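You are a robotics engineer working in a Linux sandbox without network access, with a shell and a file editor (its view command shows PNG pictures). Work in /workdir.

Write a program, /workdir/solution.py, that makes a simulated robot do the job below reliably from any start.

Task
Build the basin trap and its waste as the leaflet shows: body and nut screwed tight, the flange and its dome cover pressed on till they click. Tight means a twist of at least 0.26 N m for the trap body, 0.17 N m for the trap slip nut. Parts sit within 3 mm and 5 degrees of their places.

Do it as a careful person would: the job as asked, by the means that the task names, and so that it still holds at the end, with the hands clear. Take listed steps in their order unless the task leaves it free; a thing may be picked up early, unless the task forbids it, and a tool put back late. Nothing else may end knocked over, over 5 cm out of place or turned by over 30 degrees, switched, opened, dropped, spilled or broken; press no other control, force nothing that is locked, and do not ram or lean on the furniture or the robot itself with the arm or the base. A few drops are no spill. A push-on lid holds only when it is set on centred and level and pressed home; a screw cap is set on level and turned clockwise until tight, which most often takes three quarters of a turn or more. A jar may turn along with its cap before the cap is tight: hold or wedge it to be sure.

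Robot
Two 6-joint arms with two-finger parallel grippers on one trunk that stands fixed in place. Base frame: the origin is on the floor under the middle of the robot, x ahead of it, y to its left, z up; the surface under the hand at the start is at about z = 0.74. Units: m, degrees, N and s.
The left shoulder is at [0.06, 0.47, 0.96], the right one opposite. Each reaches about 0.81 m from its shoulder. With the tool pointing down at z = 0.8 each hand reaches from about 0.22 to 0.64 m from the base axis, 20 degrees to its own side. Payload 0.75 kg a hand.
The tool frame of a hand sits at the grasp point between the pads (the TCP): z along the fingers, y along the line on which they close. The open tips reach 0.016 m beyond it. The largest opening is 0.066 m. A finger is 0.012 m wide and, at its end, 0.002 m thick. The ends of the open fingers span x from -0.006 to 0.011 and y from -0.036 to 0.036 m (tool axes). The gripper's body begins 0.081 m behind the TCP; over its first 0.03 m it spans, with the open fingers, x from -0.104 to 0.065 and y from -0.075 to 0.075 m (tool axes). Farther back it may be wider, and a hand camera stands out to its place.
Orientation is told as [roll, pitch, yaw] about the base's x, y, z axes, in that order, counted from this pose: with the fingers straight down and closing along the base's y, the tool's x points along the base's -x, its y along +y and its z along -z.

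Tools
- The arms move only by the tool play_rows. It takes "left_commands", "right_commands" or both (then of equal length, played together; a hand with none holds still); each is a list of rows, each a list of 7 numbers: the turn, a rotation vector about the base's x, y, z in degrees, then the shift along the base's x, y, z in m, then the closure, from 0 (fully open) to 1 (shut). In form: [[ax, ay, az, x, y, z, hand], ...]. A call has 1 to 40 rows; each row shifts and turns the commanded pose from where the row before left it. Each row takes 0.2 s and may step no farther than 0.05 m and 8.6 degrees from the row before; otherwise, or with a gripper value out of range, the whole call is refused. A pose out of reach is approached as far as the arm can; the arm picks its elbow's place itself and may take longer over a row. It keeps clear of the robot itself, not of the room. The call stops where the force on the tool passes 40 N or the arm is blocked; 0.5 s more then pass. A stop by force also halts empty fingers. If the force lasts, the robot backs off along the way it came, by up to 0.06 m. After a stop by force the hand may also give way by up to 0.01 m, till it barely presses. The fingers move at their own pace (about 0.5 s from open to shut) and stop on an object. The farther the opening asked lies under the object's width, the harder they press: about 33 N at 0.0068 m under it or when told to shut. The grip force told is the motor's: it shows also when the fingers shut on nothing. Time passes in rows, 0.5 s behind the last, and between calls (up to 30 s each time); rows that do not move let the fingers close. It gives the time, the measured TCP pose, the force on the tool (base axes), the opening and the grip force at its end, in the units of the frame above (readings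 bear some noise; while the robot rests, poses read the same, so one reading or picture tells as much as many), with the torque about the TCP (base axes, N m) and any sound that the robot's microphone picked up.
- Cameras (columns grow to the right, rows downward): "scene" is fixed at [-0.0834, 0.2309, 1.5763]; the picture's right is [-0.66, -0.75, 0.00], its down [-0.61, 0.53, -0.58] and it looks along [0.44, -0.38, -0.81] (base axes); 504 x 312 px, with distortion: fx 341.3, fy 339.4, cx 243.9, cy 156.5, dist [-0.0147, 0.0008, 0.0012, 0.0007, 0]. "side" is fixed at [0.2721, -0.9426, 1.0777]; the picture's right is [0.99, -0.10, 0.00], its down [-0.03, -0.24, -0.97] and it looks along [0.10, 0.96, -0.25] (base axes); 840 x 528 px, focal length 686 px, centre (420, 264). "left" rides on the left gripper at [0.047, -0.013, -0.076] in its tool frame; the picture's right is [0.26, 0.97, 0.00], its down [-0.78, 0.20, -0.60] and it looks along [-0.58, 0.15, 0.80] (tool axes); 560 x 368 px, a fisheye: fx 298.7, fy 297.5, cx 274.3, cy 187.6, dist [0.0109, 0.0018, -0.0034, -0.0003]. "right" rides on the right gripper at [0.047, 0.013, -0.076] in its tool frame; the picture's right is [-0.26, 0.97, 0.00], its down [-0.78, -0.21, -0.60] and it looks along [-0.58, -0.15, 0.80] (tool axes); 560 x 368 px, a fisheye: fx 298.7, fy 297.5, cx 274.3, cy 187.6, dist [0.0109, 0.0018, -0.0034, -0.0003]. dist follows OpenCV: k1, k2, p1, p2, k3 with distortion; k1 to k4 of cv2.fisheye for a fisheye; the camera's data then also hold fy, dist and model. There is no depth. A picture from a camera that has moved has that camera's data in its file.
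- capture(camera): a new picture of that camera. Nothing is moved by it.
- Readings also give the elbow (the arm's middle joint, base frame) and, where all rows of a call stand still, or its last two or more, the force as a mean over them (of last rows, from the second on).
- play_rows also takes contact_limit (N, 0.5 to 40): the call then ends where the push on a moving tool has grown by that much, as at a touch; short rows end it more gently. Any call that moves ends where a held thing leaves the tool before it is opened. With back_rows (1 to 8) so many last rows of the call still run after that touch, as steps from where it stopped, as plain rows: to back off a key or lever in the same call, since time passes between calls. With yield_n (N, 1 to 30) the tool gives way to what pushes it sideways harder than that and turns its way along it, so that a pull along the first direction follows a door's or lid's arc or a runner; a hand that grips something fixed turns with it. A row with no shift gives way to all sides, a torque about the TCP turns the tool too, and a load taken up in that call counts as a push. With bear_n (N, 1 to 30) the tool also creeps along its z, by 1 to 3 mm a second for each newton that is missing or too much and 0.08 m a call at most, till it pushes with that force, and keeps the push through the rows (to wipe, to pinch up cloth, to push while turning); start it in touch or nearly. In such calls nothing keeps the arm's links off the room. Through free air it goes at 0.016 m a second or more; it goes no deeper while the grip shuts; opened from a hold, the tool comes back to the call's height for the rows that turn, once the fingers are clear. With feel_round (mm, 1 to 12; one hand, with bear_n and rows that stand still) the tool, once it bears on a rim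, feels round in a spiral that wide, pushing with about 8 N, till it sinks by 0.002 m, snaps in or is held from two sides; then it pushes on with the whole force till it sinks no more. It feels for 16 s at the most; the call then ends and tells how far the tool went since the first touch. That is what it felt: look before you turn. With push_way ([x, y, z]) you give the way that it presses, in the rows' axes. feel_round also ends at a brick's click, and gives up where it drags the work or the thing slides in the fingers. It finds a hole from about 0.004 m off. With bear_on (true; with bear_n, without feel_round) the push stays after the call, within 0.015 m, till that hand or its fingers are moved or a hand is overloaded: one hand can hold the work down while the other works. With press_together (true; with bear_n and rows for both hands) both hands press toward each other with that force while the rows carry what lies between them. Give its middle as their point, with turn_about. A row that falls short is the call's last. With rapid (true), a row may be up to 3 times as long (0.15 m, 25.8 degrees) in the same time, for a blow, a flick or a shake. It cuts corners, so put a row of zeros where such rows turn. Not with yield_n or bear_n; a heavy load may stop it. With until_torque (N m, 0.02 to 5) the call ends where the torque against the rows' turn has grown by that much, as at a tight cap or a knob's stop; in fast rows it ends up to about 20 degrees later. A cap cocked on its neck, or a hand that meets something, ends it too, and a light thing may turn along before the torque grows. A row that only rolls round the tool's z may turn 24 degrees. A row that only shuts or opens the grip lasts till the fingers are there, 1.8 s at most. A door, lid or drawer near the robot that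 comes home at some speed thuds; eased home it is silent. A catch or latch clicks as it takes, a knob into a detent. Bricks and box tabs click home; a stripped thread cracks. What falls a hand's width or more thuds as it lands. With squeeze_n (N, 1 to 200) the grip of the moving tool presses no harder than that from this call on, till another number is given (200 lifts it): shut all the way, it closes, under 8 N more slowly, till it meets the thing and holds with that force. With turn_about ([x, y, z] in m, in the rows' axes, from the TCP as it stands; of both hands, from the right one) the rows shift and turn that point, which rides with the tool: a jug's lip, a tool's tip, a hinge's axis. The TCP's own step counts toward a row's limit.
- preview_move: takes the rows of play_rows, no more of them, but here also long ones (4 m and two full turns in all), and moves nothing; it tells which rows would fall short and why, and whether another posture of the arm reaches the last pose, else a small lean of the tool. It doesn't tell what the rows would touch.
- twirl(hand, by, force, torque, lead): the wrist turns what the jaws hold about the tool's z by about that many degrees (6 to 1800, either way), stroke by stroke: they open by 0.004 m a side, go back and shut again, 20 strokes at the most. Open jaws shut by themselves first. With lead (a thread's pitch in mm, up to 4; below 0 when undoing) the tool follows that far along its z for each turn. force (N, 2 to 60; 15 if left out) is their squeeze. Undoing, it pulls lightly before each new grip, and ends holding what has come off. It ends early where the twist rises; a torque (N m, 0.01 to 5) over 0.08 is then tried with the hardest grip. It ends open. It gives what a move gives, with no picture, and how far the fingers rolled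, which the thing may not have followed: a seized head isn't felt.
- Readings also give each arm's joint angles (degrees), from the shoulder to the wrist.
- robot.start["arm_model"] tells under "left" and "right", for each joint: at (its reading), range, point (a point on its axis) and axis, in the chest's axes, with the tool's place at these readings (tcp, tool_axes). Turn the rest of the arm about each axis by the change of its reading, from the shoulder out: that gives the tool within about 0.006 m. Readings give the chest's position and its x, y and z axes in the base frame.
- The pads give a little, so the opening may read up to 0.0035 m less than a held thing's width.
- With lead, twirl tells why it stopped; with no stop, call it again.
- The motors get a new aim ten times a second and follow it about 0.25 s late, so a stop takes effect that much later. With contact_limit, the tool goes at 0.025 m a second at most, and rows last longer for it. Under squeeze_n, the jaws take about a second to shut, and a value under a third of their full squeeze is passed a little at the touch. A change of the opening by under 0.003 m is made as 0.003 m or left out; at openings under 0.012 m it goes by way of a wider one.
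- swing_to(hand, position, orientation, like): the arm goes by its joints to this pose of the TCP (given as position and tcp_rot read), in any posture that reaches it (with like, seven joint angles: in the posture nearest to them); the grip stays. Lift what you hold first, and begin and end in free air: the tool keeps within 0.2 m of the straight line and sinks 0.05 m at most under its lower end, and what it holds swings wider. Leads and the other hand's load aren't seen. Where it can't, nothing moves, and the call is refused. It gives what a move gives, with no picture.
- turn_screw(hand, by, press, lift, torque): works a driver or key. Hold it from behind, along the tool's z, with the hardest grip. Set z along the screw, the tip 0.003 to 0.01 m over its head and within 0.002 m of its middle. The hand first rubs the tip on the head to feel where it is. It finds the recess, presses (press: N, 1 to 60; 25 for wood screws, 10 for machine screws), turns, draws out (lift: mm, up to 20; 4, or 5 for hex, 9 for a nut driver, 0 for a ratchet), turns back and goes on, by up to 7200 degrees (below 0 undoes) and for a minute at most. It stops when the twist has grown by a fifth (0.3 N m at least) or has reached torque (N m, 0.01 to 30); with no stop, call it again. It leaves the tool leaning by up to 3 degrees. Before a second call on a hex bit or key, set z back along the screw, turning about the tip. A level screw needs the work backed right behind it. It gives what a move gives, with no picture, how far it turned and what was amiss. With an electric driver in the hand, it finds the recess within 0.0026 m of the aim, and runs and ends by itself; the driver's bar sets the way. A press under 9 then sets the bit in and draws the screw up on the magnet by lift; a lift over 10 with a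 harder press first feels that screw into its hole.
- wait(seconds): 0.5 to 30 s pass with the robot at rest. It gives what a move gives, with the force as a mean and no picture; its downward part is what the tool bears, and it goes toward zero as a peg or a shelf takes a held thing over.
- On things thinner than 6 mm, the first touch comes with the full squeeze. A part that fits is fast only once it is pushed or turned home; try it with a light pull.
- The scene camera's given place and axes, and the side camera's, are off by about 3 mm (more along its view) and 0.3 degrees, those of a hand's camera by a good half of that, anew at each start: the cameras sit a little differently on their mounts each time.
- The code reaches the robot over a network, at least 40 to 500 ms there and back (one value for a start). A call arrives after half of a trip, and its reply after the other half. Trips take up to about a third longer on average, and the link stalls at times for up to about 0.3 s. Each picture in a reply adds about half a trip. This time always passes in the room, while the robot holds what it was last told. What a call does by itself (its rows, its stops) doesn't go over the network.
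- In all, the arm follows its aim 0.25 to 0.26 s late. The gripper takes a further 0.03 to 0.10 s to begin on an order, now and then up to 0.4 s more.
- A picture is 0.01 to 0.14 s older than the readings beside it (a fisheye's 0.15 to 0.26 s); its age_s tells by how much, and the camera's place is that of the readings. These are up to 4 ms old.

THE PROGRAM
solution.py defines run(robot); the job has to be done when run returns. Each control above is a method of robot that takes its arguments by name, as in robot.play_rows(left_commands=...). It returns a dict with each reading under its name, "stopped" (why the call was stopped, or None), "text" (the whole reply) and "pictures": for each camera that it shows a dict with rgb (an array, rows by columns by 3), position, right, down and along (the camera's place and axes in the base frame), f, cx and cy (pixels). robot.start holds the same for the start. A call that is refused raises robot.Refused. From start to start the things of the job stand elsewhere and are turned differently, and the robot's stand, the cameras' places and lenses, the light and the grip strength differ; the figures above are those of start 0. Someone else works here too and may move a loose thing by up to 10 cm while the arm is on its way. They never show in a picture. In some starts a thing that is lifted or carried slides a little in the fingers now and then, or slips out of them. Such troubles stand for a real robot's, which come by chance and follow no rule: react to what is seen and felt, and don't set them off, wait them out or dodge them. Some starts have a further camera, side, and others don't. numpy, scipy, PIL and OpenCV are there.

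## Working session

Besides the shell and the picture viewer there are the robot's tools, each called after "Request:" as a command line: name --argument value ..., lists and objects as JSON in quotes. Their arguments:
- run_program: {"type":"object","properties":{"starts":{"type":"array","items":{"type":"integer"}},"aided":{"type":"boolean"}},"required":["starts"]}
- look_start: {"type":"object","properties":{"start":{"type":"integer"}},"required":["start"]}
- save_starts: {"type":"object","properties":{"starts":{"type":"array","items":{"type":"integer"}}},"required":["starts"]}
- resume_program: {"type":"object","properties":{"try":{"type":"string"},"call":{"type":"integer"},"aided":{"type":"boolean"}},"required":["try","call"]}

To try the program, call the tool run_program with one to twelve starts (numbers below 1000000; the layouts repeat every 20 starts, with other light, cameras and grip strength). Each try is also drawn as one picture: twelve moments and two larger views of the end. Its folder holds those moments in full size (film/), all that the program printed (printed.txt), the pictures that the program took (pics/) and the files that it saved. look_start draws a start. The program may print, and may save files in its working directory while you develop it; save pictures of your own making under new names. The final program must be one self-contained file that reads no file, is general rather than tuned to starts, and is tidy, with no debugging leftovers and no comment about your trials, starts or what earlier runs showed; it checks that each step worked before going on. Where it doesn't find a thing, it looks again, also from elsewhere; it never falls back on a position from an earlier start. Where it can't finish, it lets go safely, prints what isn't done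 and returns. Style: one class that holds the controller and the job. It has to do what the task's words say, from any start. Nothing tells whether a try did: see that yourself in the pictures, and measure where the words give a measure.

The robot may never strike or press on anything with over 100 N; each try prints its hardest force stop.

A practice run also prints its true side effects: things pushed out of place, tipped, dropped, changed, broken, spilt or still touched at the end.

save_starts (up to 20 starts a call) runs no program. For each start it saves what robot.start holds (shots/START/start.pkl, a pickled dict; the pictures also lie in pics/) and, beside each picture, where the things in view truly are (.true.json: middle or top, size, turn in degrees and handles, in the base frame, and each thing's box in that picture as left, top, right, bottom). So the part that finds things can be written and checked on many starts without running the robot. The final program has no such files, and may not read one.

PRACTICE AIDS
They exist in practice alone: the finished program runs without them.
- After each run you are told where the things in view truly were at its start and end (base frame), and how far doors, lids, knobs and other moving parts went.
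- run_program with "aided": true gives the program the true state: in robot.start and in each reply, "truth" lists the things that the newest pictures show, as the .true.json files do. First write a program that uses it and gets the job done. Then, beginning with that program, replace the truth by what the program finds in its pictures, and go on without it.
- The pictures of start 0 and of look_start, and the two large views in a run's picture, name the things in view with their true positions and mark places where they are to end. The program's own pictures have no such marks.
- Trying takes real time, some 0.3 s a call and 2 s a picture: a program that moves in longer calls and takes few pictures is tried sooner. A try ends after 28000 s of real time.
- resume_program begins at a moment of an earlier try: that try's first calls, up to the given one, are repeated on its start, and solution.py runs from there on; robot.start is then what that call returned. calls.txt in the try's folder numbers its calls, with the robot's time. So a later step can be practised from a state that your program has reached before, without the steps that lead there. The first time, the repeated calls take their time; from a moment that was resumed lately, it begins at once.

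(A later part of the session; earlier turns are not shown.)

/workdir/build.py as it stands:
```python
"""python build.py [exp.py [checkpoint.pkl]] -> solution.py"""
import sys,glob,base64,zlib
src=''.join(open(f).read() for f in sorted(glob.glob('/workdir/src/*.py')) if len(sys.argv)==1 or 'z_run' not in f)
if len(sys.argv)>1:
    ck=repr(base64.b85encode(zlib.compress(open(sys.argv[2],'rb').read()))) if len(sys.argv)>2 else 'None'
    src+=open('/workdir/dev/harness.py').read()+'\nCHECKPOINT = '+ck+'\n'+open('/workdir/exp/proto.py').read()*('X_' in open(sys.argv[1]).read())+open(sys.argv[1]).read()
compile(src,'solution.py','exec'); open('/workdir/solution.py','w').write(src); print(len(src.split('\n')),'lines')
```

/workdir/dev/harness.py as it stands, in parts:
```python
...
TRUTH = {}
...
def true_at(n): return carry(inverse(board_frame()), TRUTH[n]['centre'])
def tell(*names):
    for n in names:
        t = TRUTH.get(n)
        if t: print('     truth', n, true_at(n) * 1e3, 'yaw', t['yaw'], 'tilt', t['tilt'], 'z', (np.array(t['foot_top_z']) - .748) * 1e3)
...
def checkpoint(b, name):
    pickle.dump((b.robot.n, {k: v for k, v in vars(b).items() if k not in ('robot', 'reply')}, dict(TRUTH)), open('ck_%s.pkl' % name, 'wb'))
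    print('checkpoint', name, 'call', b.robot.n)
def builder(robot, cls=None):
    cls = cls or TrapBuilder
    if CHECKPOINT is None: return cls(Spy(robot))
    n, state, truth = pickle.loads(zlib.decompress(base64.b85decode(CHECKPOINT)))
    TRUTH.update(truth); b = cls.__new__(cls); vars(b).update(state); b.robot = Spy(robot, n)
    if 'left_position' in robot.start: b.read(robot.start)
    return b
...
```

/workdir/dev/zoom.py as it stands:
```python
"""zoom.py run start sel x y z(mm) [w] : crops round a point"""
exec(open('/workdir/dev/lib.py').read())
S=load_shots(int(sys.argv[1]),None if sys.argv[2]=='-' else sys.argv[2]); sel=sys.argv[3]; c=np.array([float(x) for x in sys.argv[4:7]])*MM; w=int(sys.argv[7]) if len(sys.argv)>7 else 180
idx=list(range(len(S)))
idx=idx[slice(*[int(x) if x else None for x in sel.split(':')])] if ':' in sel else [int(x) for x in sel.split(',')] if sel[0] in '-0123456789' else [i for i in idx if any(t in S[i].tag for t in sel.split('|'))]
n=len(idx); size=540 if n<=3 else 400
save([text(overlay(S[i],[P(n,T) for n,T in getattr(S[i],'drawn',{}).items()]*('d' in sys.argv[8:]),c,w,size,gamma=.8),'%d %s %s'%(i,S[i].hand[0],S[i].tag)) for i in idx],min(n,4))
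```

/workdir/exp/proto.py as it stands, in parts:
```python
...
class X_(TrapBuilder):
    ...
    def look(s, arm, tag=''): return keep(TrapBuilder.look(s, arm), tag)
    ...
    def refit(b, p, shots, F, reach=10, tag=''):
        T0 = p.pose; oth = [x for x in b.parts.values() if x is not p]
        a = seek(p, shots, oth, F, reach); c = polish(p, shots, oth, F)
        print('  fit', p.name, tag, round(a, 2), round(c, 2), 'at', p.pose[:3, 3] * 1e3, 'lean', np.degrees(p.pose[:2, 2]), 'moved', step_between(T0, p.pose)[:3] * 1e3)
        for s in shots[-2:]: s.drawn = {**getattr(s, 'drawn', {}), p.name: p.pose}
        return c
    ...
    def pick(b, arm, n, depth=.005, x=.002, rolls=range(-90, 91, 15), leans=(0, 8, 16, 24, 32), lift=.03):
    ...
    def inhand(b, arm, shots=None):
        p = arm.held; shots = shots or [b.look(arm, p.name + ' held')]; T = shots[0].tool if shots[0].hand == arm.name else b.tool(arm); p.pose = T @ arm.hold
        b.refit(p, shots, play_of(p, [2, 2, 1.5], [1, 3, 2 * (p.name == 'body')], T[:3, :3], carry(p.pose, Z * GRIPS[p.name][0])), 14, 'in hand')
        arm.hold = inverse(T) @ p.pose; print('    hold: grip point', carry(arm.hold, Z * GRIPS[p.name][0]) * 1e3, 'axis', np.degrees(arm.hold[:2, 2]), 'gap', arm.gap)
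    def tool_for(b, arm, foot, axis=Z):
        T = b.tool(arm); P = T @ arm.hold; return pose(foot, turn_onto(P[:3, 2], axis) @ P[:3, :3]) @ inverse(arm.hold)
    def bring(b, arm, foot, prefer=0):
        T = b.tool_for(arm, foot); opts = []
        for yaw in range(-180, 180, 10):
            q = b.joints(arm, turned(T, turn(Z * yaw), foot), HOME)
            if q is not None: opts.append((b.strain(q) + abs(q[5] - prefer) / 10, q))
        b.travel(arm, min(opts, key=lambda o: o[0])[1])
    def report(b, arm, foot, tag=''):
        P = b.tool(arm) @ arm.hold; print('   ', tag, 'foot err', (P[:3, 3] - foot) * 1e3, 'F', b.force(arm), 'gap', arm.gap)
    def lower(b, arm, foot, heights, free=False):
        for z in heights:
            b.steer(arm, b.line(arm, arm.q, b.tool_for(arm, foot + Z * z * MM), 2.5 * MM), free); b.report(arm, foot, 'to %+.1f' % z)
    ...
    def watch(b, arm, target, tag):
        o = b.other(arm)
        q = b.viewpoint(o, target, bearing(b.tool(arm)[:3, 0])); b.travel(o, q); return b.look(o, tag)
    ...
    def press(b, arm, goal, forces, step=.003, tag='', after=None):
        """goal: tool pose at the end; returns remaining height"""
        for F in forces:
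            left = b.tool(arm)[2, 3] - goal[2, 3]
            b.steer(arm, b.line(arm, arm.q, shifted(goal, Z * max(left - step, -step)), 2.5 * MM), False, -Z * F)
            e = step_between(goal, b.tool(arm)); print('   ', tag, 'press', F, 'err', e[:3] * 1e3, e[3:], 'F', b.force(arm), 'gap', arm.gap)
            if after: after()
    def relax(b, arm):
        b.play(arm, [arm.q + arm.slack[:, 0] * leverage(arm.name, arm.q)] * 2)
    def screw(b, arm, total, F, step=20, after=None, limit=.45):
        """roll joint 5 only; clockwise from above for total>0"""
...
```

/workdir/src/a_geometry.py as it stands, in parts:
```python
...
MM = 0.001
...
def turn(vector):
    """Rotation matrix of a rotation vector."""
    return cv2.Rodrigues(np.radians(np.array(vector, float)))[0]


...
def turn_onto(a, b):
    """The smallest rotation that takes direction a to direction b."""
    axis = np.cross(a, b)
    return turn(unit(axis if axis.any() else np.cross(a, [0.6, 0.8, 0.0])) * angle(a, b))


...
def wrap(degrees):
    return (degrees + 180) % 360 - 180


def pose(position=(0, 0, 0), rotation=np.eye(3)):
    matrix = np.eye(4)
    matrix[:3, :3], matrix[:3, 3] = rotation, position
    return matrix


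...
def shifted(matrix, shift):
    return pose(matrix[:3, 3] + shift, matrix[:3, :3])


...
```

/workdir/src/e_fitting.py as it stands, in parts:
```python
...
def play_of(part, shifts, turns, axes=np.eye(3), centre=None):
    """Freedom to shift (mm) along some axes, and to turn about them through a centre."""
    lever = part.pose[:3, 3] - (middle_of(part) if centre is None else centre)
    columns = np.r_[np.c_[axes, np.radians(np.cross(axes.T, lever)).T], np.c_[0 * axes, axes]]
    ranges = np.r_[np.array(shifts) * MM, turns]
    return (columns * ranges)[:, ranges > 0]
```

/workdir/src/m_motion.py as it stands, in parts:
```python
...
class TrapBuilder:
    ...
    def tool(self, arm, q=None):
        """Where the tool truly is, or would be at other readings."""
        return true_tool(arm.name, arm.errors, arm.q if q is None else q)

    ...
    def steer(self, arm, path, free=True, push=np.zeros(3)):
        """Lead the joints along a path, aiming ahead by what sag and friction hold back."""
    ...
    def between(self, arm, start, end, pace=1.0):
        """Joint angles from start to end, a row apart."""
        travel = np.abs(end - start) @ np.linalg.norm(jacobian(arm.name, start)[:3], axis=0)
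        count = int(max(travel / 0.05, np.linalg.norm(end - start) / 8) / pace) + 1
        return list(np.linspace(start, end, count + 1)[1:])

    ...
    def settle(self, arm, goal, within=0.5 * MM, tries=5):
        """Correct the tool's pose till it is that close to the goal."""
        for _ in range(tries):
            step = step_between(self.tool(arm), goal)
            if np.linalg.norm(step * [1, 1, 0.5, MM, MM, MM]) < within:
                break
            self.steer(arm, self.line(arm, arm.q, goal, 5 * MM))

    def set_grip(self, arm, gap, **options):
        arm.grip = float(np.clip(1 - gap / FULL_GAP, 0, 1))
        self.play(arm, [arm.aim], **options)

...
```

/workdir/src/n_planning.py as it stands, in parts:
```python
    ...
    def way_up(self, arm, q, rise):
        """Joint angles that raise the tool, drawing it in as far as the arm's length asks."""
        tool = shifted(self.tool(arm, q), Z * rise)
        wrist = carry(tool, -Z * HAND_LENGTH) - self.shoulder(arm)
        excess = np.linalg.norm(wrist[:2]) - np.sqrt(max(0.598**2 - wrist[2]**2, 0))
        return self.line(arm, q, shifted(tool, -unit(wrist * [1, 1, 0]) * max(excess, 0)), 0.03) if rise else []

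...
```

```bash
cd /workdir && head -50 runs/016_start0/printed.txt | cut -c1-190; python dev/zoom.py 16 0 2: -38.8 64 60 200 d
```

```text
sign -0.9642821701153977
pick body roll 0 lean 0 clear 51.8
  fit body  0.23 0.63 at [  95.23 -135.52    0.  ] lean [0. 0.] moved [ 0.02 -0.32  0.  ]
  at grasp [0.31 0.51 0.62]
  gap 0.0399 force 32.4
  fit body in hand 0.18 0.54 at [  93.37 -137.1    27.27] lean [ 0.47 -0.03] moved [-0.03  0.19 -0.44]
    hold: grip point [-0.89  0.01 13.23] axis [ 0.1  -0.37] gap 0.0399
     truth body [  92.64 -150.41   69.  ] yaw -91.0 tilt 0 z [ 28. 110.]
[  57.44   41.3    56.49    0.64   80.05 -144.08]
  fit body in hand 0.1 0.47 at [-40.05  60.44  73.65] lean [1.36 0.48] moved [-1.16 -0.42  1.97]
    hold: grip point [ 0.21 -0.08 11.29] axis [ 1.94 -0.38] gap 0.0399
  fit bowl  0.26 0.84 at [-38.44  65.2    0.  ] lean [0. 0.] moved [0.35 1.04 0.  ]
     truth body [-36.32  75.38 115.  ] yaw 76.0 tilt 1 z [ 74. 157.]
     truth bowl [-38.11  63.34  25.  ] yaw -72.0 tilt 0 z [ 0. 50.]
    to +20.0 foot err [-1.26 -1.29 16.77] F [ 2.2  2.9 -1.8] gap 0.0399
     foot err [-1.19 -1.57 12.76] F [-3.1 -3.5 -4. ] gap 0.0395
checkpoint bodyover call 157
     press 0 err [ 0.31 -0.33 11.03] [-0.12 -0.02  0.01] F [0.6 0.7 0. ] gap 0.0395
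         [('bowl', -73.0, 1, [0.0, 51.0], [-37.0, 65.0]), ('body', 75.0, 1, [49.0, 132.0], [-35.0, 77.0]), ('seal', -92.0, 1, [36.0, 41.0], [-38.0, 65.0])]
     press 0 err [ 1.8   0.32 10.69] [ 0.23 -0.4   0.02] F [1.4 1.3 1.9] gap 0.0395
         [('bowl', -73.0, 0, [0.0, 50.0], [-37.0, 65.0]), ('body', 75.0, 0, [49.0, 131.0], [-34.0, 78.0]), ('seal', -92.0, 0, [36.0, 40.0], [-37.0, 66.0])]
     press 0 err [ 1.51  0.23 10.68] [ 0.36 -0.44  0.03] F [-0.1 -1.5  2. ] gap 0.0395
         [('bowl', -73.0, 0, [0.0, 50.0], [-37.0, 65.0]), ('body', 75.0, 0, [49.0, 131.0], [-34.0, 78.0]), ('seal', -92.0, 0, [36.0, 40.0], [-38.0, 66.0])]
     press 3 err [ 1.1   0.22 10.48] [ 0.37 -0.24 -0.08] F [ 0.2 -1.1  1.8] gap 0.0395
         [('bowl', -73.0, 0, [0.0, 50.0], [-38.0, 65.0]), ('body', 75.0, 0, [49.0, 131.0], [-34.0, 78.0]), ('seal', -92.0, 0, [36.0, 40.0], [-38.0, 66.0])]
     press 6 err [ 1.    0.22 10.48] [ 0.37 -0.24 -0.08] F [-1.4 -1.9  2. ] gap 0.0395
         [('bowl', -73.0, 0, [0.0, 50.0], [-38.0, 65.0]), ('body', 75.0, 0, [49.0, 131.0], [-35.0, 78.0]), ('seal', -92.0, 0, [36.0, 40.0], [-38.0, 66.0])]
     press 9 err [ 0.81  0.21 10.39] [ 0.29 -0.25  0.04] F [-2.1 -3.1  3.4] gap 0.0395
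         [('bowl', -73.0, 0, [0.0, 50.0], [-38.0, 65.0]), ('body', 75.0, 0, [49.0, 131.0], [-35.0, 78.0]), ('seal', -92.0, 0, [36.0, 40.0], [-38.0, 66.0])]
    turn 20 q5 -123.9 lag 0.49 tz 0.03 moved [ 1.02 -1.18  0.11] F [ 0.5 -2.4  2.7]
         [('bowl', -75.0, 0, [0.0, 50.0], [-37.0, 65.0]), ('body', 55.0, 0, [49.0, 131.0], [-30.0, 75.0]), ('seal', -94.0, 0, [36.0, 40.0], [-38.0, 66.0])]
    turn 40 q5 -103.7 lag 0.35 tz 0.01 moved [ 1.44 -1.66 -0.07] F [2.9 1.9 5.7]
         [('bowl', -78.0, 1, [0.0, 51.0], [-36.0, 65.0]), ('body', 34.0, 1, [48.0, 132.0], [-26.0, 73.0]), ('seal', -97.0, 1, [36.0, 41.0], [-37.0, 65.0])]
    turn 60 q5 -83.6 lag 0.29 tz 0.05 moved [ 1.15 -2.07 -0.16] F [2.2 2.2 4.7]
         [('bowl', -84.0, 1, [0.0, 51.0], [-36.0, 64.0]), ('body', 14.0, 1, [48.0, 132.0], [-24.0, 68.0]), ('seal', -103.0, 1, [36.0, 41.0], [-36.0, 65.0])]
    turn 80 q5 -63.5 lag 0.19 tz -0.01 moved [ 0.24 -1.49  0.03] F [ 0.9  0.4 -1.5]
         [('bowl', -92.0, 1, [0.0, 51.0], [-37.0, 64.0]), ('body', -6.0, 1, [48.0, 132.0], [-25.0, 64.0]), ('seal', -111.0, 1, [36.0, 41.0], [-37.0, 65.0])]
    turn 100 q5 -43.5 lag 0.18 tz 0.0 moved [-0.35 -2.3  -0.14] F [-1.4 -2.7 -0.7]
         [('bowl', -107.0, 1, [0.0, 51.0], [-38.0, 63.0]), ('body', -27.0, 1, [48.0, 132.0], [-26.0, 58.0]), ('seal', -126.0, 1, [36.0, 41.0], [-38.0, 64.0])]
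    turn 120 q5 -23.5 lag 0.15 tz 0.0 moved [-0.46 -1.9  -0.25] F [-0.3 -2.1 -0.4]
         [('bowl', -127.0, 0, [0.0, 50.0], [-38.0, 64.0]), ('body', -46.0, 0, [48.0, 131.0], [-29.0, 56.0]), ('seal', -146.0, 0, [36.0, 40.0], [-38.0, 65.0])]
    turn 140 q5 -3.6 lag 0.24 tz 0.01 moved [-0.98 -1.02  0.44] F [-0.3  0.5 -0.1]
         [('bowl', -147.0, 1, [1.0, 51.0], [-39.0, 66.0]), ('body', -67.0, 1, [49.0, 132.0], [-33.0, 53.0]), ('seal', -166.0, 1, [37.0, 41.0], [-38.0, 66.0])]
    turn 160 q5 16.2 lag 0.47 tz 0.02 moved [-1.07 -1.12  0.44] F [-2.9 -5.4 -2.3]
         [('bowl', -167.0, 1, [0.0, 52.0], [-39.0, 67.0]), ('body', -86.0, 1, [48.0, 132.0], [-38.0, 52.0]), ('seal', 174.0, 1, [36.0, 42.0], [-38.0, 67.0])]
    turn 180 q5 35.8 lag 0.86 tz 0.01 moved [-1.11 -0.34  0.52] F [-3.3 -3.7 -0.6]
         [('bowl', 174.0, 2, [0.0, 52.0], [-39.0, 69.0]), ('body', -106.0, 2, [47.0, 133.0], [-42.0, 54.0]), ('seal', 155.0, 2, [36.0, 42.0], [-38.0, 68.0])]
    turn 200 q5 56.0 lag 0.61 tz 0.04 moved [-0.1  -1.    0.43] F [1.9 2.  2.5]
         [('bowl', 153.0, 2, [0.0, 52.0], [-35.0, 68.0]), ('body', -127.0, 2, [47.0, 132.0], [-44.0, 55.0]), ('seal', 134.0, 2, [36.0, 42.0], [-34.0, 67.0])]
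    turn 220 q5 76.0 lag 0.65 tz 0.03 moved [ 0.41 -1.3   0.13] F [2.7 2.3 5.9]
```

View /workdir/v/a.png

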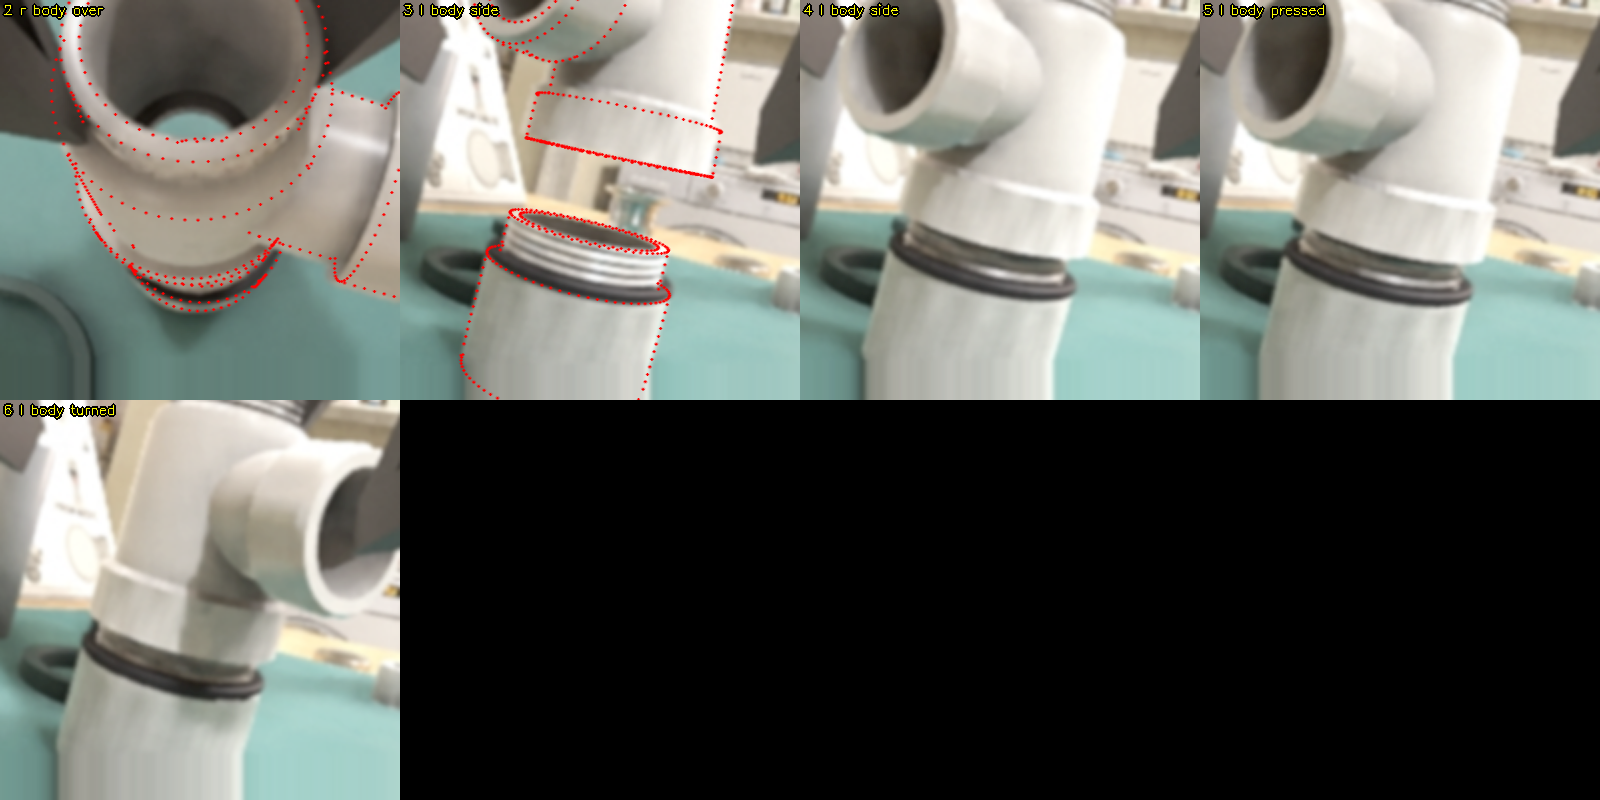

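```bash
cd /workdir && cat > exp/e5.py <<'E'
def yaws(b):
    b.robot.capture(camera='scene'); w,d=TRUTH['bowl'],TRUTH['body']
    print('         bowl yaw',w['yaw'],'tilt',w['tilt'],'xy',np.round(true_at('bowl')[:2]*1e3),'rel',wrap(d['yaw']-w['yaw']),'foot',round((d['centre'][2]-w['centre'][2])*1e3-16))
def experiment(robot):
    b=builder(robot,X_); L,R=b.arms; p=b.parts['bowl']; body=R.held
    for F in (14,22,30):
        b.relax(R); R.held=None; b.set_grip(R,.052,squeeze_n=200); b.steer(R,b.way_up(R,R.q,.004)); s=b.look(L,'between'); p.pose=pose([*true_at('bowl')[:2],0]); b.refit(p,[s],play_of(p,[2,2,0],[0,0,0]))
        q=R.q.copy(); q[5]=-150; b.steer(R,b.between(R,R.q,q))
        T=b.tool(R); T=pose(p.pose[:3,3]+Z*(.047+.068+.016),turn_onto(T[:3,2],-Z)@T[:3,:3]); b.settle(R,T,.5*MM); b.set_grip(R,0); print('gap',R.gap,b.reply['right_grasp_force'])
        b.press(R,T,[F/2,F]); b.screw(R,300,F,step=30,after=lambda:yaws(b),limit=.6)
    b.look(L,'body turned'); checkpoint(b,'turned')
E
python build.py exp/e5.py runs/016_start0/ck_turned.pkl
```

```text
1007 lines
```

Request:
resume_program --try "016_start0" --call 199 --aided true

```text
start 0: the program ran to its end; ended at 490 s after 98 calls; force stops 0; side effects: bt body is still touched; picture: runs/017_start0/film.png
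truly, at the start (base frame, m): trap bowl middle [0.298, -0.126, 0.773], turned -74.0 degrees; large trap seal middle [0.319, 0.054, 0.757], turned -91.0 degrees; trap inlet pipe middle [0.5, -0.082, 0.8], turned 155.0 degrees; trap cone washer middle [0.386, 0.153, 0.758], turned -91.0 degrees; trap slip ring middle [0.306, 0.155, 0.756], turned -91.0 degrees; hair catcher basket middle [0.533, 0.115, 0.767], turned -171.0 degrees; trap body middle [0.484, -0.222, 0.789], turned -91.0 degrees; trap slip nut middle [0.294, -0.03, 0.76], turned -161.0 degrees; basin waste flange middle [0.452, -0.327, 0.771], turned -118.0 degrees; waste dome cover middle [0.359, -0.381, 0.747], turned -157.0 degrees; teal work board middle [0.392, -0.072, 0.753], turned -91.0 degrees; basin trap leaflet middle [0.686, -0.196, 0.873], turned -87.0 degrees
truly, at the end (base frame, m): trap bowl middle [0.362, -0.009, 0.773], turned 114.0 degrees; large trap seal middle [0.362, -0.01, 0.786], turned 94.0 degrees; trap inlet pipe middle [0.5, -0.082, 0.8], turned 155.0 degrees; trap cone washer middle [0.386, 0.153, 0.758], turned -91.0 degrees; trap slip ring middle [0.306, 0.155, 0.756], turned -91.0 degrees; hair catcher basket middle [0.533, 0.115, 0.767], turned -171.0 degrees; trap body middle [0.375, -0.013, 0.829], turned -17.0 degrees; trap slip nut middle [0.29, -0.239, 0.76], turned 178.0 degrees; basin waste flange middle [0.452, -0.327, 0.771], turned -118.0 degrees; waste dome cover middle [0.359, -0.381, 0.747], turned -157.0 degrees; teal work board middle [0.392, -0.072, 0.753], turned -91.0 degrees; basin trap leaflet middle [0.686, -0.196, 0.873], turned -87.0 degrees
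2 -0.06 -1.56] F [-4.2 -5.9 16.7]
         bowl yaw 120.0 tilt 0 xy [-30.  62.] rel -79.0 foot 44
    turn 210 q5 59.8 lag 0.60 tz 0.05 moved [-1.42  0.45 -1.77] F [ 3.1  4.1 21.4]
         bowl yaw 119.0 tilt 0 xy [-30.  62.] rel -108.0 foot 44
    turn 240 q5 89.9 lag 0.49 tz 0.04 moved [-1.44  0.75 -2.19] F [ 1.8  3.7 21.2]
         bowl yaw 119.0 tilt 0 xy [-30.  62.] rel -138.0 foot 43
    turn 270 q5 120.1 lag 0.32 tz 0.06 moved [-1.03  0.77 -2.3 ] F [-0.1 -0.4 16.3]
         bowl yaw 118.0 tilt 0 xy [-30.  62.] rel -167.0 foot 43
    turn 300 q5 150.0 lag 0.42 tz 0.03 moved [-0.54  0.77 -2.51] F [ 1.6  3.2 20.3]
         bowl yaw 118.0 tilt 0 xy [-30.  61.] rel 163.0 foot 43
  fit bowl  0.2 0.56 at [-30.57  63.04   0.  ] lean [0. 0.] moved [-0.49  1.56  0.  ]
gap 0.0388 32.8
     press 15.0 err [ 1.64 -0.52 -0.73] [ 0.14 -0.17 -0.01] F [-0.6 -2.  13.6] gap 0.0388
     press 30 err [ 1.02 -0.45 -3.91] [-0.18  0.05 -0.12] F [-2.1 -3.9 18.8] gap 0.0388
    turn 30 q5 -120.2 lag 0.33 tz 0.06 moved [-0.08 -0.38 -0.29] F [-2.8 -2.6 19.9]
         bowl yaw 117.0 tilt 0 xy [-31.  62.] rel 135.0 foot 43
    turn 60 q5 -90.4 lag 0.53 tz 0.1 moved [-0.27 -0.79 -0.58] F [-1.5 -3.6 19.6]
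         bowl yaw 117.0 tilt 0 xy [-31.  62.] rel 105.0 foot 42
    turn 90 q5 -60.3 lag 0.46 tz 0.04 moved [-0.27 -1.11 -0.85] F [-3.1 -5.3 19.7]
         bowl yaw 117.0 tilt 0 xy [-31.  61.] rel 75.0 foot 42
    turn 120 q5 -30.1 lag 0.24 tz 0.03 moved [-0.76 -1.11 -1.24] F [ 0.2  1.6 26.8]
         bowl yaw 116.0 tilt 0 xy [-31.  62.] rel 46.0 foot 42
    turn 150 q5 -0.3 lag 0.43 tz 0.04 moved [-1.48 -0.74 -1.54] F [-2.7 -3.6 22.5]
         bowl yaw 116.0 tilt 0 xy [-31.  62.] rel 16.0 foot 42
    turn 180 q5 29.6 lag 0.52 tz 0.08 moved [-1.79 -0.43 -1.85] F [ 2.4  2.3 28.2]
         bowl yaw 115.0 tilt 0 xy [-31.  62.] rel -13.0 foot 41
    turn 210 q5 59.2 lag 0.88 tz 0.08 moved [-1.41  0.07 -2.08] F [ 0.9  2.6 28.1]
         bowl yaw 115.0 tilt 0 xy [-31.  62.] rel -42.0 foot 41
    turn 240 q5 89.3 lag 0.85 tz 0.06 moved [-0.94  0.58 -2.21] F [ 2.7  5.4 27.6]
         bowl yaw 115.0 tilt 0 xy [-31.  62.] rel -73.0 foot 41
    turn 270 q5 119.3 lag 0.82 tz 0.08 moved [-0.63  0.6  -2.52] F [ 3.5  6.4 28.6]
         bowl yaw 114.0 tilt 0 xy [-31.  62.] rel -102.0 foot 41
    turn 300 q5 149.1 lag 1.05 tz 0.03 moved [-0.31  0.02 -2.62] F [-0.2 -1.7 22.5]
         bowl yaw 114.0 tilt 0 xy [-31.  62.] rel -131.0 foot 40
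checkpoint turned call 297
cpu 1.1 calls 161 pictures 34
```

```bash
cd /workdir && cat runs/017_start0/printed.txt | cut -c1-150 | head -60
```

```text
  fit bowl  0.27 0.69 at [-32.87  61.64   0.  ] lean [0. 0.] moved [0.2 0.2 0. ]
gap 0.0395 33.5
     press 7.0 err [ 1.2  -0.15  1.29] [ 0.07 -0.19  0.01] F [-6.1 -5.8  4.2] gap 0.0395
     press 14 err [ 1.2  -0.05  0.99] [ 0.08 -0.2   0.01] F [ 0.2  1.3 16.1] gap 0.0395
    turn 30 q5 -121.5 lag 0.76 tz 0.06 moved [-0.53  0.86 -0.21] F [-2.4 -1.7  9.6]
         bowl yaw 132.0 tilt 0 xy [-29.  63.] rel -2.0 foot 48
    turn 60 q5 -91.0 lag 0.24 tz 0.0 moved [-0.33  1.27 -0.41] F [-1.8 -2.1  8.6]
         bowl yaw 130.0 tilt 0 xy [-29.  62.] rel -31.0 foot 48
    turn 90 q5 -61.3 lag 0.61 tz 0.07 moved [ 0.28  0.79 -0.5 ] F [ 2.5  2.5 13.1]
         bowl yaw 127.0 tilt 0 xy [-30.  60.] rel -57.0 foot 47
    turn 120 q5 -31.1 lag 0.34 tz 0.04 moved [ 1.38  0.32 -0.71] F [ 0.7  0.4 11.9]
         bowl yaw 125.0 tilt 1 xy [-30.  59.] rel -86.0 foot 47
    turn 150 q5 -1.5 lag 0.82 tz 0.05 moved [ 2.59 -0.77 -0.8 ] F [ 3.1  2.6 12.9]
         bowl yaw 124.0 tilt 1 xy [-30.  58.] rel -114.0 foot 47
    turn 180 q5 28.5 lag 0.79 tz 0.06 moved [ 3.4  -1.74 -1.09] F [-0.9 -4.4 10. ]
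         bowl yaw 123.0 tilt 1 xy [-30.  58.] rel -143.0 foot 47
    turn 210 q5 58.4 lag 0.86 tz 0.05 moved [ 3.82 -2.53 -1.67] F [-0.6 -4.7 11. ]
         bowl yaw 122.0 tilt 0 xy [-30.  58.] rel -172.0 foot 46
    turn 240 q5 88.6 lag 0.66 tz 0.06 moved [ 4.12 -2.93 -1.87] F [ 2.8 -0.3 16.2]
         bowl yaw 121.0 tilt 0 xy [-30.  59.] rel 159.0 foot 46
    turn 270 q5 118.5 lag 0.75 tz 0.09 moved [ 3.54 -3.43 -2.15] F [-0.8 -4.8 13.2]
         bowl yaw 122.0 tilt 0 xy [-30.  60.] rel 128.0 foot 46
    turn 300 q5 148.8 lag 0.49 tz 0.06 moved [ 2.62 -2.65 -2.59] F [-1.1 -4.1 15. ]
         bowl yaw 122.0 tilt 0 xy [-30.  61.] rel 98.0 foot 46
  fit bowl  0.26 0.67 at [-30.33  62.74   0.  ] lean [0. 0.] moved [-0.26  1.25  0.  ]
gap 0.0388 33.2
     press 11.0 err [ 1.58 -0.34  0.97] [ 0.08 -0.04 -0.23] F [-2.3 -4.   8.1] gap 0.0388
     press 22 err [ 0.92 -0.72 -1.62] [ 0.   -0.15 -0.04] F [ 1.   1.  16.9] gap 0.0388
    turn 30 q5 -119.8 lag 0.15 tz 0.04 moved [ 0.02 -0.3  -0.28] F [-2.3 -2.5 17.9]
         bowl yaw 122.0 tilt 0 xy [-30.  61.] rel 69.0 foot 45
    turn 60 q5 -90.0 lag 0.35 tz 0.07 moved [ 0.02 -0.71 -0.47] F [-0.6 -1.3 18.4]
         bowl yaw 122.0 tilt 0 xy [-30.  62.] rel 39.0 foot 45
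    turn 90 q5 -60.0 lag 0.37 tz 0.05 moved [-0.37 -1.01 -0.67] F [ 0.  -1.  17.3]
         bowl yaw 121.0 tilt 0 xy [-30.  62.] rel 10.0 foot 45
    turn 120 q5 -30.2 lag 0.58 tz 0.07 moved [-0.98 -0.73 -1.15] F [-3.5 -6.  15.9]
         bowl yaw 121.0 tilt 0 xy [-30.  62.] rel -20.0 foot 44
    turn 150 q5 -0.1 lag 0.55 tz 0.05 moved [-1.3  -0.45 -1.36] F [-4.2 -6.4 16.2]
         bowl yaw 120.0 tilt 0 xy [-30.  62.] rel -49.0 foot 44
    turn 180 q5 29.7 lag 0.68 tz 0.01 moved [-1.52 -0.06 -1.56] F [-4.2 -5.9 16.7]
         bowl yaw 120.0 tilt 0 xy [-30.  62.] rel -79.0 foot 44
    turn 210 q5 59.8 lag 0.60 tz 0.05 moved [-1.42  0.45 -1.77] F [ 3.1  4.1 21.4]
         bowl yaw 119.0 tilt 0 xy [-30.  62.] rel -108.0 foot 44
    turn 240 q5 89.9 lag 0.49 tz 0.04 moved [-1.44  0.75 -2.19] F [ 1.8  3.7 21.2]
         bowl yaw 119.0 tilt 0 xy [-30.  62.] rel -138.0 foot 43
    turn 270 q5 120.1 lag 0.32 tz 0.06 moved [-1.03  0.77 -2.3 ] F [-0.1 -0.4 16.3]
         bowl yaw 118.0 tilt 0 xy [-30.  62.] rel -167.0 foot 43
    turn 300 q5 150.0 lag 0.42 tz 0.03 moved [-0.54  0.77 -2.51] F [ 1.6  3.2 20.3]
         bowl yaw 118.0 tilt 0 xy [-30.  61.] rel 163.0 foot 43
  fit bowl  0.2 0.56 at [-30.57  63.04   0.  ] lean [0. 0.] moved [-0.49  1.56  0.  ]
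gap 0.0388 32.8
     press 15.0 err [ 1.64 -0.52 -0.73] [ 0.14 -0.17 -0.01] F [-0.6 -2.  13.6] gap 0.0388
     press 30 err [ 1.02 -0.45 -3.91] [-0.18  0.05 -0.12] F [-2.1 -3.9 18.8] gap 0.0388
    turn 30 q5 -120.2 lag 0.33 tz 0.06 moved [-0.08 -0.38 -0.29] F [-2.8 -2.6 19.9]
         bowl yaw 117.0 tilt 0 xy [-31.  62.] rel 135.0 foot 43
    turn 60 q5 -90.4 lag 0.53 tz 0.1 moved [-0.27 -0.79 -0.58] F [-1.5 -3.6 19.6]
         bowl yaw 117.0 tilt 0 xy [-31.  62.] rel 105.0 foot 42
    turn 90 q5 -60.3 lag 0.46 tz 0.04 moved [-0.27 -1.11 -0.85] F [-3.1 -5.3 19.7]
         bowl yaw 117.0 tilt 0 xy [-31.  61.] rel 75.0 foot 42
    turn 120 q5 -30.1 lag 0.24 tz 0.03 moved [-0.76 -1.11 -1.24] F [ 0.2  1.6 26.8]
         bowl yaw 116.0 tilt 0 xy [-31.  62.] rel 46.0 foot 42
```

```bash
cd /workdir && sed -i 's/for F in (14,22,30)/for F in (30,)/; s/\.047+\.068+\.016/.040+.066+.016/; s/step=30/step=15/' exp/e5.py && python build.py exp/e5.py runs/017_start0/ck_turned.pkl
```

```text
1007 lines
```

Request:
resume_program --try "017_start0" --call 297 --aided true

```text
start 0: the program ran to its end; ended at 546 s after 52 calls; force stops 0; side effects: bt body is still touched; picture: runs/018_start0/film.png
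truly, at the start (base frame, m): trap bowl middle [0.298, -0.126, 0.773], turned -74.0 degrees; large trap seal middle [0.319, 0.054, 0.757], turned -91.0 degrees; trap inlet pipe middle [0.5, -0.082, 0.8], turned 155.0 degrees; trap cone washer middle [0.386, 0.153, 0.758], turned -91.0 degrees; trap slip ring middle [0.306, 0.155, 0.756], turned -91.0 degrees; hair catcher basket middle [0.533, 0.115, 0.767], turned -171.0 degrees; trap body middle [0.484, -0.222, 0.789], turned -91.0 degrees; trap slip nut middle [0.294, -0.03, 0.76], turned -161.0 degrees; basin waste flange middle [0.452, -0.327, 0.771], turned -118.0 degrees; waste dome cover middle [0.359, -0.381, 0.747], turned -157.0 degrees; teal work board middle [0.392, -0.072, 0.753], turned -91.0 degrees; basin trap leaflet middle [0.686, -0.196, 0.873], turned -87.0 degrees
truly, at the end (base frame, m): trap bowl middle [0.356, -0.002, 0.773], turned -98.0 degrees; large trap seal middle [0.357, -0.002, 0.786], turned -118.0 degrees; trap inlet pipe middle [0.5, -0.082, 0.8], turned 155.0 degrees; trap cone washer middle [0.387, 0.153, 0.758], turned -91.0 degrees; trap slip ring middle [0.307, 0.155, 0.756], turned -91.0 degrees; hair catcher basket middle [0.533, 0.115, 0.767], turned -171.0 degrees; trap body middle [0.366, 0.007, 0.829], turned 44.0 degrees; trap slip nut middle [0.29, -0.239, 0.76], turned 178.0 degrees; basin waste flange middle [0.452, -0.327, 0.771], turned -118.0 degrees; waste dome cover middle [0.359, -0.381, 0.747], turned -157.0 degrees; teal work board middle [0.392, -0.072, 0.753], turned -91.0 degrees; basin trap leaflet middle [0.686, -0.196, 0.873], turned -87.0 degrees
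.51 -0.36] F [-0.9 -2.1 23.6]
         bowl yaw 112.0 tilt 0 xy [-33.  65.] rel 170.0 foot 40
    turn 75 q5 -74.4 lag 0.08 tz 0.06 moved [-0.18 -0.61 -0.45] F [-0.9 -2.3 22.7]
         bowl yaw 111.0 tilt 0 xy [-33.  65.] rel 156.0 foot 40
    turn 90 q5 -60.9 lag 1.63 tz 0.39 moved [-0.38 -0.61 -0.55] F [-1.4 -3.7 23.9]
         bowl yaw 110.0 tilt 0 xy [-33.  65.] rel 143.0 foot 40
    turn 105 q5 -45.6 lag 1.29 tz 0.34 moved [-1.38 -0.26 -0.72] F [-0.3 -0.9 23.6]
         bowl yaw 96.0 tilt 0 xy [-34.  66.] rel 142.0 foot 40
    turn 120 q5 -31.0 lag 1.68 tz 0.43 moved [-2.07 -0.35 -0.91] F [-1.2 -2.3 25.7]
         bowl yaw 81.0 tilt 0 xy [-35.  66.] rel 142.0 foot 40
    turn 135 q5 -16.0 lag 1.72 tz 0.38 moved [-2.48 -0.36 -0.91] F [-4.4 -5.5 22.1]
         bowl yaw 66.0 tilt 0 xy [-35.  66.] rel 142.0 foot 40
    turn 150 q5 -1.0 lag 1.76 tz 0.35 moved [-3.4   0.   -0.91] F [-3.7 -3.1 22.3]
         bowl yaw 51.0 tilt 0 xy [-36.  66.] rel 142.0 foot 40
    turn 165 q5 13.7 lag 1.99 tz 0.32 moved [-4.4   0.5  -0.91] F [-2.4 -1.3 23.6]
         bowl yaw 37.0 tilt 0 xy [-37.  67.] rel 142.0 foot 40
    turn 180 q5 28.9 lag 1.83 tz 0.38 moved [-4.83  1.28 -0.93] F [-5.5 -5.5 21.1]
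         bowl yaw 21.0 tilt 0 xy [-37.  67.] rel 142.0 foot 40
    turn 195 q5 44.0 lag 1.66 tz 0.27 moved [-5.14  1.77 -0.84] F [-4.9 -5.6 20.9]
         bowl yaw 6.0 tilt 0 xy [-38.  67.] rel 142.0 foot 40
    turn 210 q5 59.0 lag 1.70 tz 0.29 moved [-6.48  3.32 -0.86] F [-2.2  1.5 23.8]
         bowl yaw -8.0 tilt 0 xy [-39.  69.] rel 142.0 foot 40
    turn 225 q5 73.8 lag 1.95 tz 0.32 moved [-7.31  4.82 -0.79] F [ 0.2  4.9 25.6]
         bowl yaw -23.0 tilt 0 xy [-39.  71.] rel 142.0 foot 40
    turn 240 q5 88.4 lag 2.26 tz 0.46 moved [-6.39  4.56 -0.61] F [ 2.8  6.9 28.7]
         bowl yaw -38.0 tilt 0 xy [-39.  71.] rel 142.0 foot 40
    turn 255 q5 103.7 lag 1.99 tz 0.35 moved [-6.1   4.67 -0.62] F [ 1.8  7.9 28. ]
         bowl yaw -53.0 tilt 0 xy [-38.  71.] rel 142.0 foot 40
    turn 270 q5 119.0 lag 1.75 tz 0.36 moved [-5.6   4.98 -0.92] F [ 2.8  7.8 26.1]
         bowl yaw -68.0 tilt 0 xy [-38.  71.] rel 142.0 foot 40
    turn 285 q5 133.8 lag 1.96 tz 0.41 moved [-5.19  4.49 -0.92] F [ 1.4  4.1 23.6]
         bowl yaw -83.0 tilt 0 xy [-38.  70.] rel 142.0 foot 40
    turn 300 q5 148.4 lag 2.27 tz 0.43 moved [-4.48  3.99 -0.93] F [ 4.2  8.1 26.7]
         bowl yaw -97.0 tilt 0 xy [-37.  69.] rel 141.0 foot 40
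checkpoint turned call 349
cpu 0.5 calls 82 pictures 22
```

```bash
cd /workdir && cat runs/018_start0/printed.txt | cut -c1-150 | head -14
```

```text
  fit bowl  0.2 0.64 at [-32.71  64.44   0.  ] lean [0. 0.] moved [-0.62  1.99  0.  ]
gap 0.0388 32.4
     press 15.0 err [0.24 1.3  2.85] [ 0.09 -0.25 -0.01] F [ 0.4  0.6 13. ] gap 0.0388
     press 30 err [0.34 1.39 2.55] [ 0.1  -0.26 -0.01] F [ 0.1  0.1 26.4] gap 0.0388
    turn 15 q5 -134.5 lag 0.25 tz 0.03 moved [-0.09 -0.3   0.01] F [-3.8 -3.4 18.8]
         bowl yaw 113.0 tilt 0 xy [-33.  65.] rel -146.0 foot 40
    turn 30 q5 -119.4 lag 0.14 tz 0.09 moved [-0.08 -0.5  -0.18] F [ 3.1  3.5 26.5]
         bowl yaw 112.0 tilt 0 xy [-33.  65.] rel -160.0 foot 40
    turn 45 q5 -104.6 lag 0.31 tz 0.07 moved [ 0.01 -0.5  -0.16] F [-2.1 -0.8 21.7]
         bowl yaw 112.0 tilt 0 xy [-33.  65.] rel -175.0 foot 40
    turn 60 q5 -89.5 lag 0.20 tz 0.05 moved [-0.09 -0.51 -0.36] F [-0.9 -2.1 23.6]
         bowl yaw 112.0 tilt 0 xy [-33.  65.] rel 170.0 foot 40
    turn 75 q5 -74.4 lag 0.08 tz 0.06 moved [-0.18 -0.61 -0.45] F [-0.9 -2.3 22.7]
         bowl yaw 111.0 tilt 0 xy [-33.  65.] rel 156.0 foot 40
```

```bash
cd /workdir && cat >> exp/proto.py <<'E'
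    def state(b, *names):
        b.robot.capture(camera='scene'); print('        ', [(n, TRUTH[n]['yaw'], TRUTH[n]['tilt'], np.round((np.array(TRUTH[n]['foot_top_z']) - .748) * 1e3).tolist(), np.round(true_at(n)[:2] * 1e3).tolist()) for n in names])
    def stack(b, shots, names):
        """refit the lowest part and move the others along"""
        p = b.parts[names[0]]; T0 = p.pose; b.refit(p, shots, play_of(p, [2, 2, 0], [0, 0, 0]))
        for n in names[1:]: b.parts[n].pose = shifted(b.parts[n].pose, (p.pose - T0)[:3, 3])
E
cat > exp/e6.py <<'E'
def experiment(robot):
    b=builder(robot,X_); L,R=b.arms; p=b.parts['bowl']; body=b.parts['body']
    b.relax(R); R.held=None; b.set_grip(R,.052,squeeze_n=200); b.steer(R,b.way_up(R,R.q,.05)); b.state('bowl','body')
    base=np.array([*true_at('bowl')[:2],0]); p.pose=pose(base); b.parts['seal'].pose=pose(base+Z*.036); body.pose=pose(base+Z*.04,turn(Z*(TRUTH['body']['yaw']+1)))
    b.stack([b.look(L,'built'),b.look(R,'built')],['bowl','seal','body']); base=p.pose[:3,3]
    b.pick(R,'pipe',depth=.003,x=.002,lift=.04); tell('pipe')
    foot=base+Z*.122
    b.bring(R,foot+Z*.02); print(R.q); s=b.look(R,'pipe over'); o=b.watch(R,foot+Z*.01,'pipe side'); b.inhand(R,[s,o]); b.state('pipe','bowl')
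    b.lower(R,foot,[10],True); b.settle(R,b.tool_for(R,foot+Z*.006),.4*MM); b.report(R,foot); b.look(L,'pipe side'); checkpoint(b,'pipeover')
    G=b.tool_for(R,foot-Z*.06); b.press(R,G,[0,0,0,0,0,3,3,3,3,6,6,6,9,9,12,12],step=.004,after=lambda:b.state('pipe','bowl')); b.look(L,'pipe in'); checkpoint(b,'pipein')
E
python build.py exp/e6.py runs/018_start0/ck_turned.pkl
```

```text
1012 lines
```

Request:
resume_program --try "018_start0" --call 349 --aided true

```text
start 0: the program ran to its end; ended at 632 s after 63 calls; force stops 0; side effects: bt pipe is still touched; picture: runs/019_start0/film.png
truly, at the start (base frame, m): trap bowl middle [0.298, -0.126, 0.773], turned -74.0 degrees; large trap seal middle [0.319, 0.054, 0.757], turned -91.0 degrees; trap inlet pipe middle [0.5, -0.082, 0.8], turned 155.0 degrees; trap cone washer middle [0.386, 0.153, 0.758], turned -91.0 degrees; trap slip ring middle [0.306, 0.155, 0.756], turned -91.0 degrees; hair catcher basket middle [0.533, 0.115, 0.767], turned -171.0 degrees; trap body middle [0.484, -0.222, 0.789], turned -91.0 degrees; trap slip nut middle [0.294, -0.03, 0.76], turned -161.0 degrees; basin waste flange middle [0.452, -0.327, 0.771], turned -118.0 degrees; waste dome cover middle [0.359, -0.381, 0.747], turned -157.0 degrees; teal work board middle [0.392, -0.072, 0.753], turned -91.0 degrees; basin trap leaflet middle [0.686, -0.196, 0.873], turned -87.0 degrees
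truly, at the end (base frame, m): trap bowl middle [0.356, -0.001, 0.773], turned -99.0 degrees; large trap seal middle [0.356, -0.001, 0.786], turned -119.0 degrees; trap inlet pipe middle [0.355, -0.001, 0.866], turned 167.0 degrees; trap cone washer middle [0.387, 0.153, 0.758], turned -91.0 degrees; trap slip ring middle [0.307, 0.155, 0.756], turned -91.0 degrees; hair catcher basket middle [0.533, 0.115, 0.767], turned -171.0 degrees; trap body middle [0.365, 0.008, 0.829], turned 42.0 degrees; trap slip nut middle [0.29, -0.239, 0.76], turned 178.0 degrees; basin waste flange middle [0.452, -0.327, 0.771], turned -118.0 degrees; waste dome cover middle [0.359, -0.381, 0.747], turned -157.0 degrees; teal work board middle [0.392, -0.072, 0.753], turned -91.0 degrees; basin trap leaflet middle [0.686, -0.196, 0.873], turned -87.0 degrees
truly, parts that move: heated towel rail switch slides from 0 (shut) to 13 (open) mm: 0 at the start, 0 to 0 on the way, 0 at the end
     [('pipe', 174.0, 0, [110.0, 215.0], [-38.0, 69.0]), ('bowl', -98.0, 0, [0.0, 50.0], [-37.0, 69.0])]
     press 0 err [ 0.01  0.25 45.31] [ 0.13 -0.14  0.  ] F [-1.2 -1.7 -1.3] gap 0.0311
         [('pipe', 174.0, 0, [107.0, 212.0], [-37.0, 71.0]), ('bowl', -98.0, 0, [0.0, 50.0], [-37.0, 69.0])]
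     press 3 err [-0.37 -0.54 40.04] [-0.17  0.13 -0.07] F [-0.3 -1.2 -2.3] gap 0.0311
         [('pipe', 174.0, 1, [101.0, 207.0], [-38.0, 69.0]), ('bowl', -98.0, 0, [0.0, 50.0], [-38.0, 69.0])]
     press 3 err [-0.55 -1.13 35.85] [-0.37  0.13  0.01] F [-1.4 -3.2 -1.9] gap 0.0311
         [('pipe', 174.0, 0, [97.0, 202.0], [-38.0, 69.0]), ('bowl', -98.0, 0, [0.0, 50.0], [-37.0, 69.0])]
     press 3 err [-0.64 -0.89 30.65] [-0.36  0.24 -0.06] F [-3.7 -5.2 -2.2] gap 0.0311
         [('pipe', 174.0, 0, [92.0, 197.0], [-38.0, 69.0]), ('bowl', -98.0, 0, [0.0, 50.0], [-37.0, 69.0])]
     press 3 err [-0.75 -0.78 24.44] [-0.27  0.28 -0.05] F [-3.2 -4.8 -1.9] gap 0.0311
         [('pipe', 174.0, 0, [86.0, 191.0], [-39.0, 69.0]), ('bowl', -98.0, 0, [0.0, 50.0], [-38.0, 69.0])]
     press 6 err [-0.23 -0.83 18.64] [-0.4   0.13 -0.06] F [2.  1.8 2.1] gap 0.0311
         [('pipe', 174.0, 0, [80.0, 185.0], [-37.0, 69.0]), ('bowl', -98.0, 0, [0.0, 50.0], [-38.0, 69.0])]
     press 6 err [-0.31 -0.88 12.43] [-0.29 -0.02 -0.06] F [ 0.3 -0.1 -0.4] gap 0.0311
         [('pipe', 174.0, 0, [74.0, 179.0], [-37.0, 69.0]), ('bowl', -98.0, 0, [0.0, 50.0], [-38.0, 69.0])]
     press 6 err [-0.83 -0.49  4.54] [-0.6   0.35 -0.03] F [-3.3 -3.5 -2.5] gap 0.0311
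         [('pipe', 174.0, 0, [66.0, 171.0], [-38.0, 69.0]), ('bowl', -99.0, 0, [0.0, 50.0], [-38.0, 69.0])]
     press 9 err [-0.53 -0.03  4.26] [ 0.28 -0.09  0.09] F [-0.1 -0.5  7.8] gap 0.0311
         [('pipe', 174.0, 0, [66.0, 171.0], [-38.0, 70.0]), ('bowl', -99.0, 0, [0.0, 50.0], [-37.0, 69.0])]
     press 9 err [-0.34  0.18  3.76] [ 0.28 -0.08  0.1 ] F [-2.8 -3.9  2.4] gap 0.0308
         [('pipe', 173.0, 0, [66.0, 171.0], [-38.0, 70.0]), ('bowl', -99.0, 0, [0.0, 50.0], [-37.0, 70.0])]
     press 12 err [-0.44 -0.04 -1.51] [-0.28  0.08  0.27] F [-2.3 -3.8  5. ] gap 0.0304
         [('pipe', 167.0, 0, [66.0, 171.0], [-38.0, 70.0]), ('bowl', -99.0, 0, [0.0, 50.0], [-37.0, 70.0])]
     press 12 err [-0.24  0.08 -1.63] [0.04 0.03 0.09] F [-0.6 -2.2  7.5] gap 0.0304
         [('pipe', 167.0, 0, [66.0, 171.0], [-38.0, 70.0]), ('bowl', -99.0, 0, [0.0, 50.0], [-37.0, 70.0])]
checkpoint pipein call 412
cpu 1.6 calls 101 pictures 26
```

```bash
cd /workdir && cat runs/019_start0/printed.txt | cut -c1-170 | head -26
```

```text
         [('bowl', -98.0, 0, [0.0, 50.0], [-37.0, 69.0]), ('body', 44.0, 0, [40.0, 122.0], [-27.0, 79.0])]
  fit bowl  0.26 0.8 at [-37.24  70.28   0.  ] lean [0. 0.] moved [-0.02  0.92  0.  ]
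pick pipe roll 0 lean 8 clear 74.3
  fit pipe  0.31 0.94 at [108.24  -8.11  -0.5 ] lean [0. 0.] moved [-0.25  0.36  0.  ]
  at grasp [ 0.06 -0.18 -1.91]
  gap 0.0311 force 11.9
  fit pipe in hand 0.33 0.73 at [107.52  -7.09  38.79] lean [ 0.15 -0.07] moved [-0.26  0.27  0.6 ]
    hold: grip point [ 2.76 -0.06 14.51] axis [-7.98  0.11] gap 0.0311
     truth pipe [107.14  -7.13  91.  ] yaw 155.0 tilt 0 z [ 38. 143.]
[57.69 36.51 48.27  1.24 85.91 -3.36]
  fit pipe in hand 0.32 0.81 at [-38.09  70.94 139.76] lean [ 0.01 -0.05] moved [ 0.15  0.28 -0.02]
    hold: grip point [ 2.75  0.08 14.53] axis [-7.8   0.19] gap 0.0311
         [('pipe', 174.0, 0, [140.0, 245.0], [-39.0, 71.0]), ('bowl', -98.0, 0, [0.0, 50.0], [-37.0, 69.0])]
    to +10.0 foot err [-1.52 -0.83  9.85] F [1.8 2.9 0. ] gap 0.0311
     foot err [-0.95 -0.04  5.52] F [3.6 5.6 1.4] gap 0.0311
checkpoint pipeover call 379
     press 0 err [ 0.37  0.25 63.  ] [ 0.19 -0.28 -0.04] F [3.4 5.  0.4] gap 0.0311
         [('pipe', 174.0, 0, [124.0, 229.0], [-37.0, 71.0]), ('bowl', -98.0, 0, [0.0, 50.0], [-37.0, 69.0])]
     press 0 err [-0.91 -0.46 58.44] [-0.05  0.17  0.01] F [-2.1 -2.8 -2.6] gap 0.0311
         [('pipe', 174.0, 0, [120.0, 225.0], [-39.0, 70.0]), ('bowl', -98.0, 0, [0.0, 50.0], [-37.0, 69.0])]
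     press 0 err [-0.2  -0.12 54.93] [-0.03 -0.05 -0.01] F [ 0.4  2.3 -0.6] gap 0.0311
         [('pipe', 174.0, 0, [116.0, 222.0], [-38.0, 70.0]), ('bowl', -98.0, 0, [0.0, 50.0], [-37.0, 69.0])]
     press 0 err [-0.87 -1.   48.25] [-0.25  0.18  0.01] F [ 1.4  1.6 -0.4] gap 0.0311
         [('pipe', 174.0, 0, [110.0, 215.0], [-38.0, 69.0]), ('bowl', -98.0, 0, [0.0, 50.0], [-37.0, 69.0])]
     press 0 err [ 0.01  0.25 45.31] [ 0.13 -0.14  0.  ] F [-1.2 -1.7 -1.3] gap 0.0311
         [('pipe', 174.0, 0, [107.0, 212.0], [-37.0, 71.0]), ('bowl', -98.0, 0, [0.0, 50.0], [-37.0, 69.0])]
```

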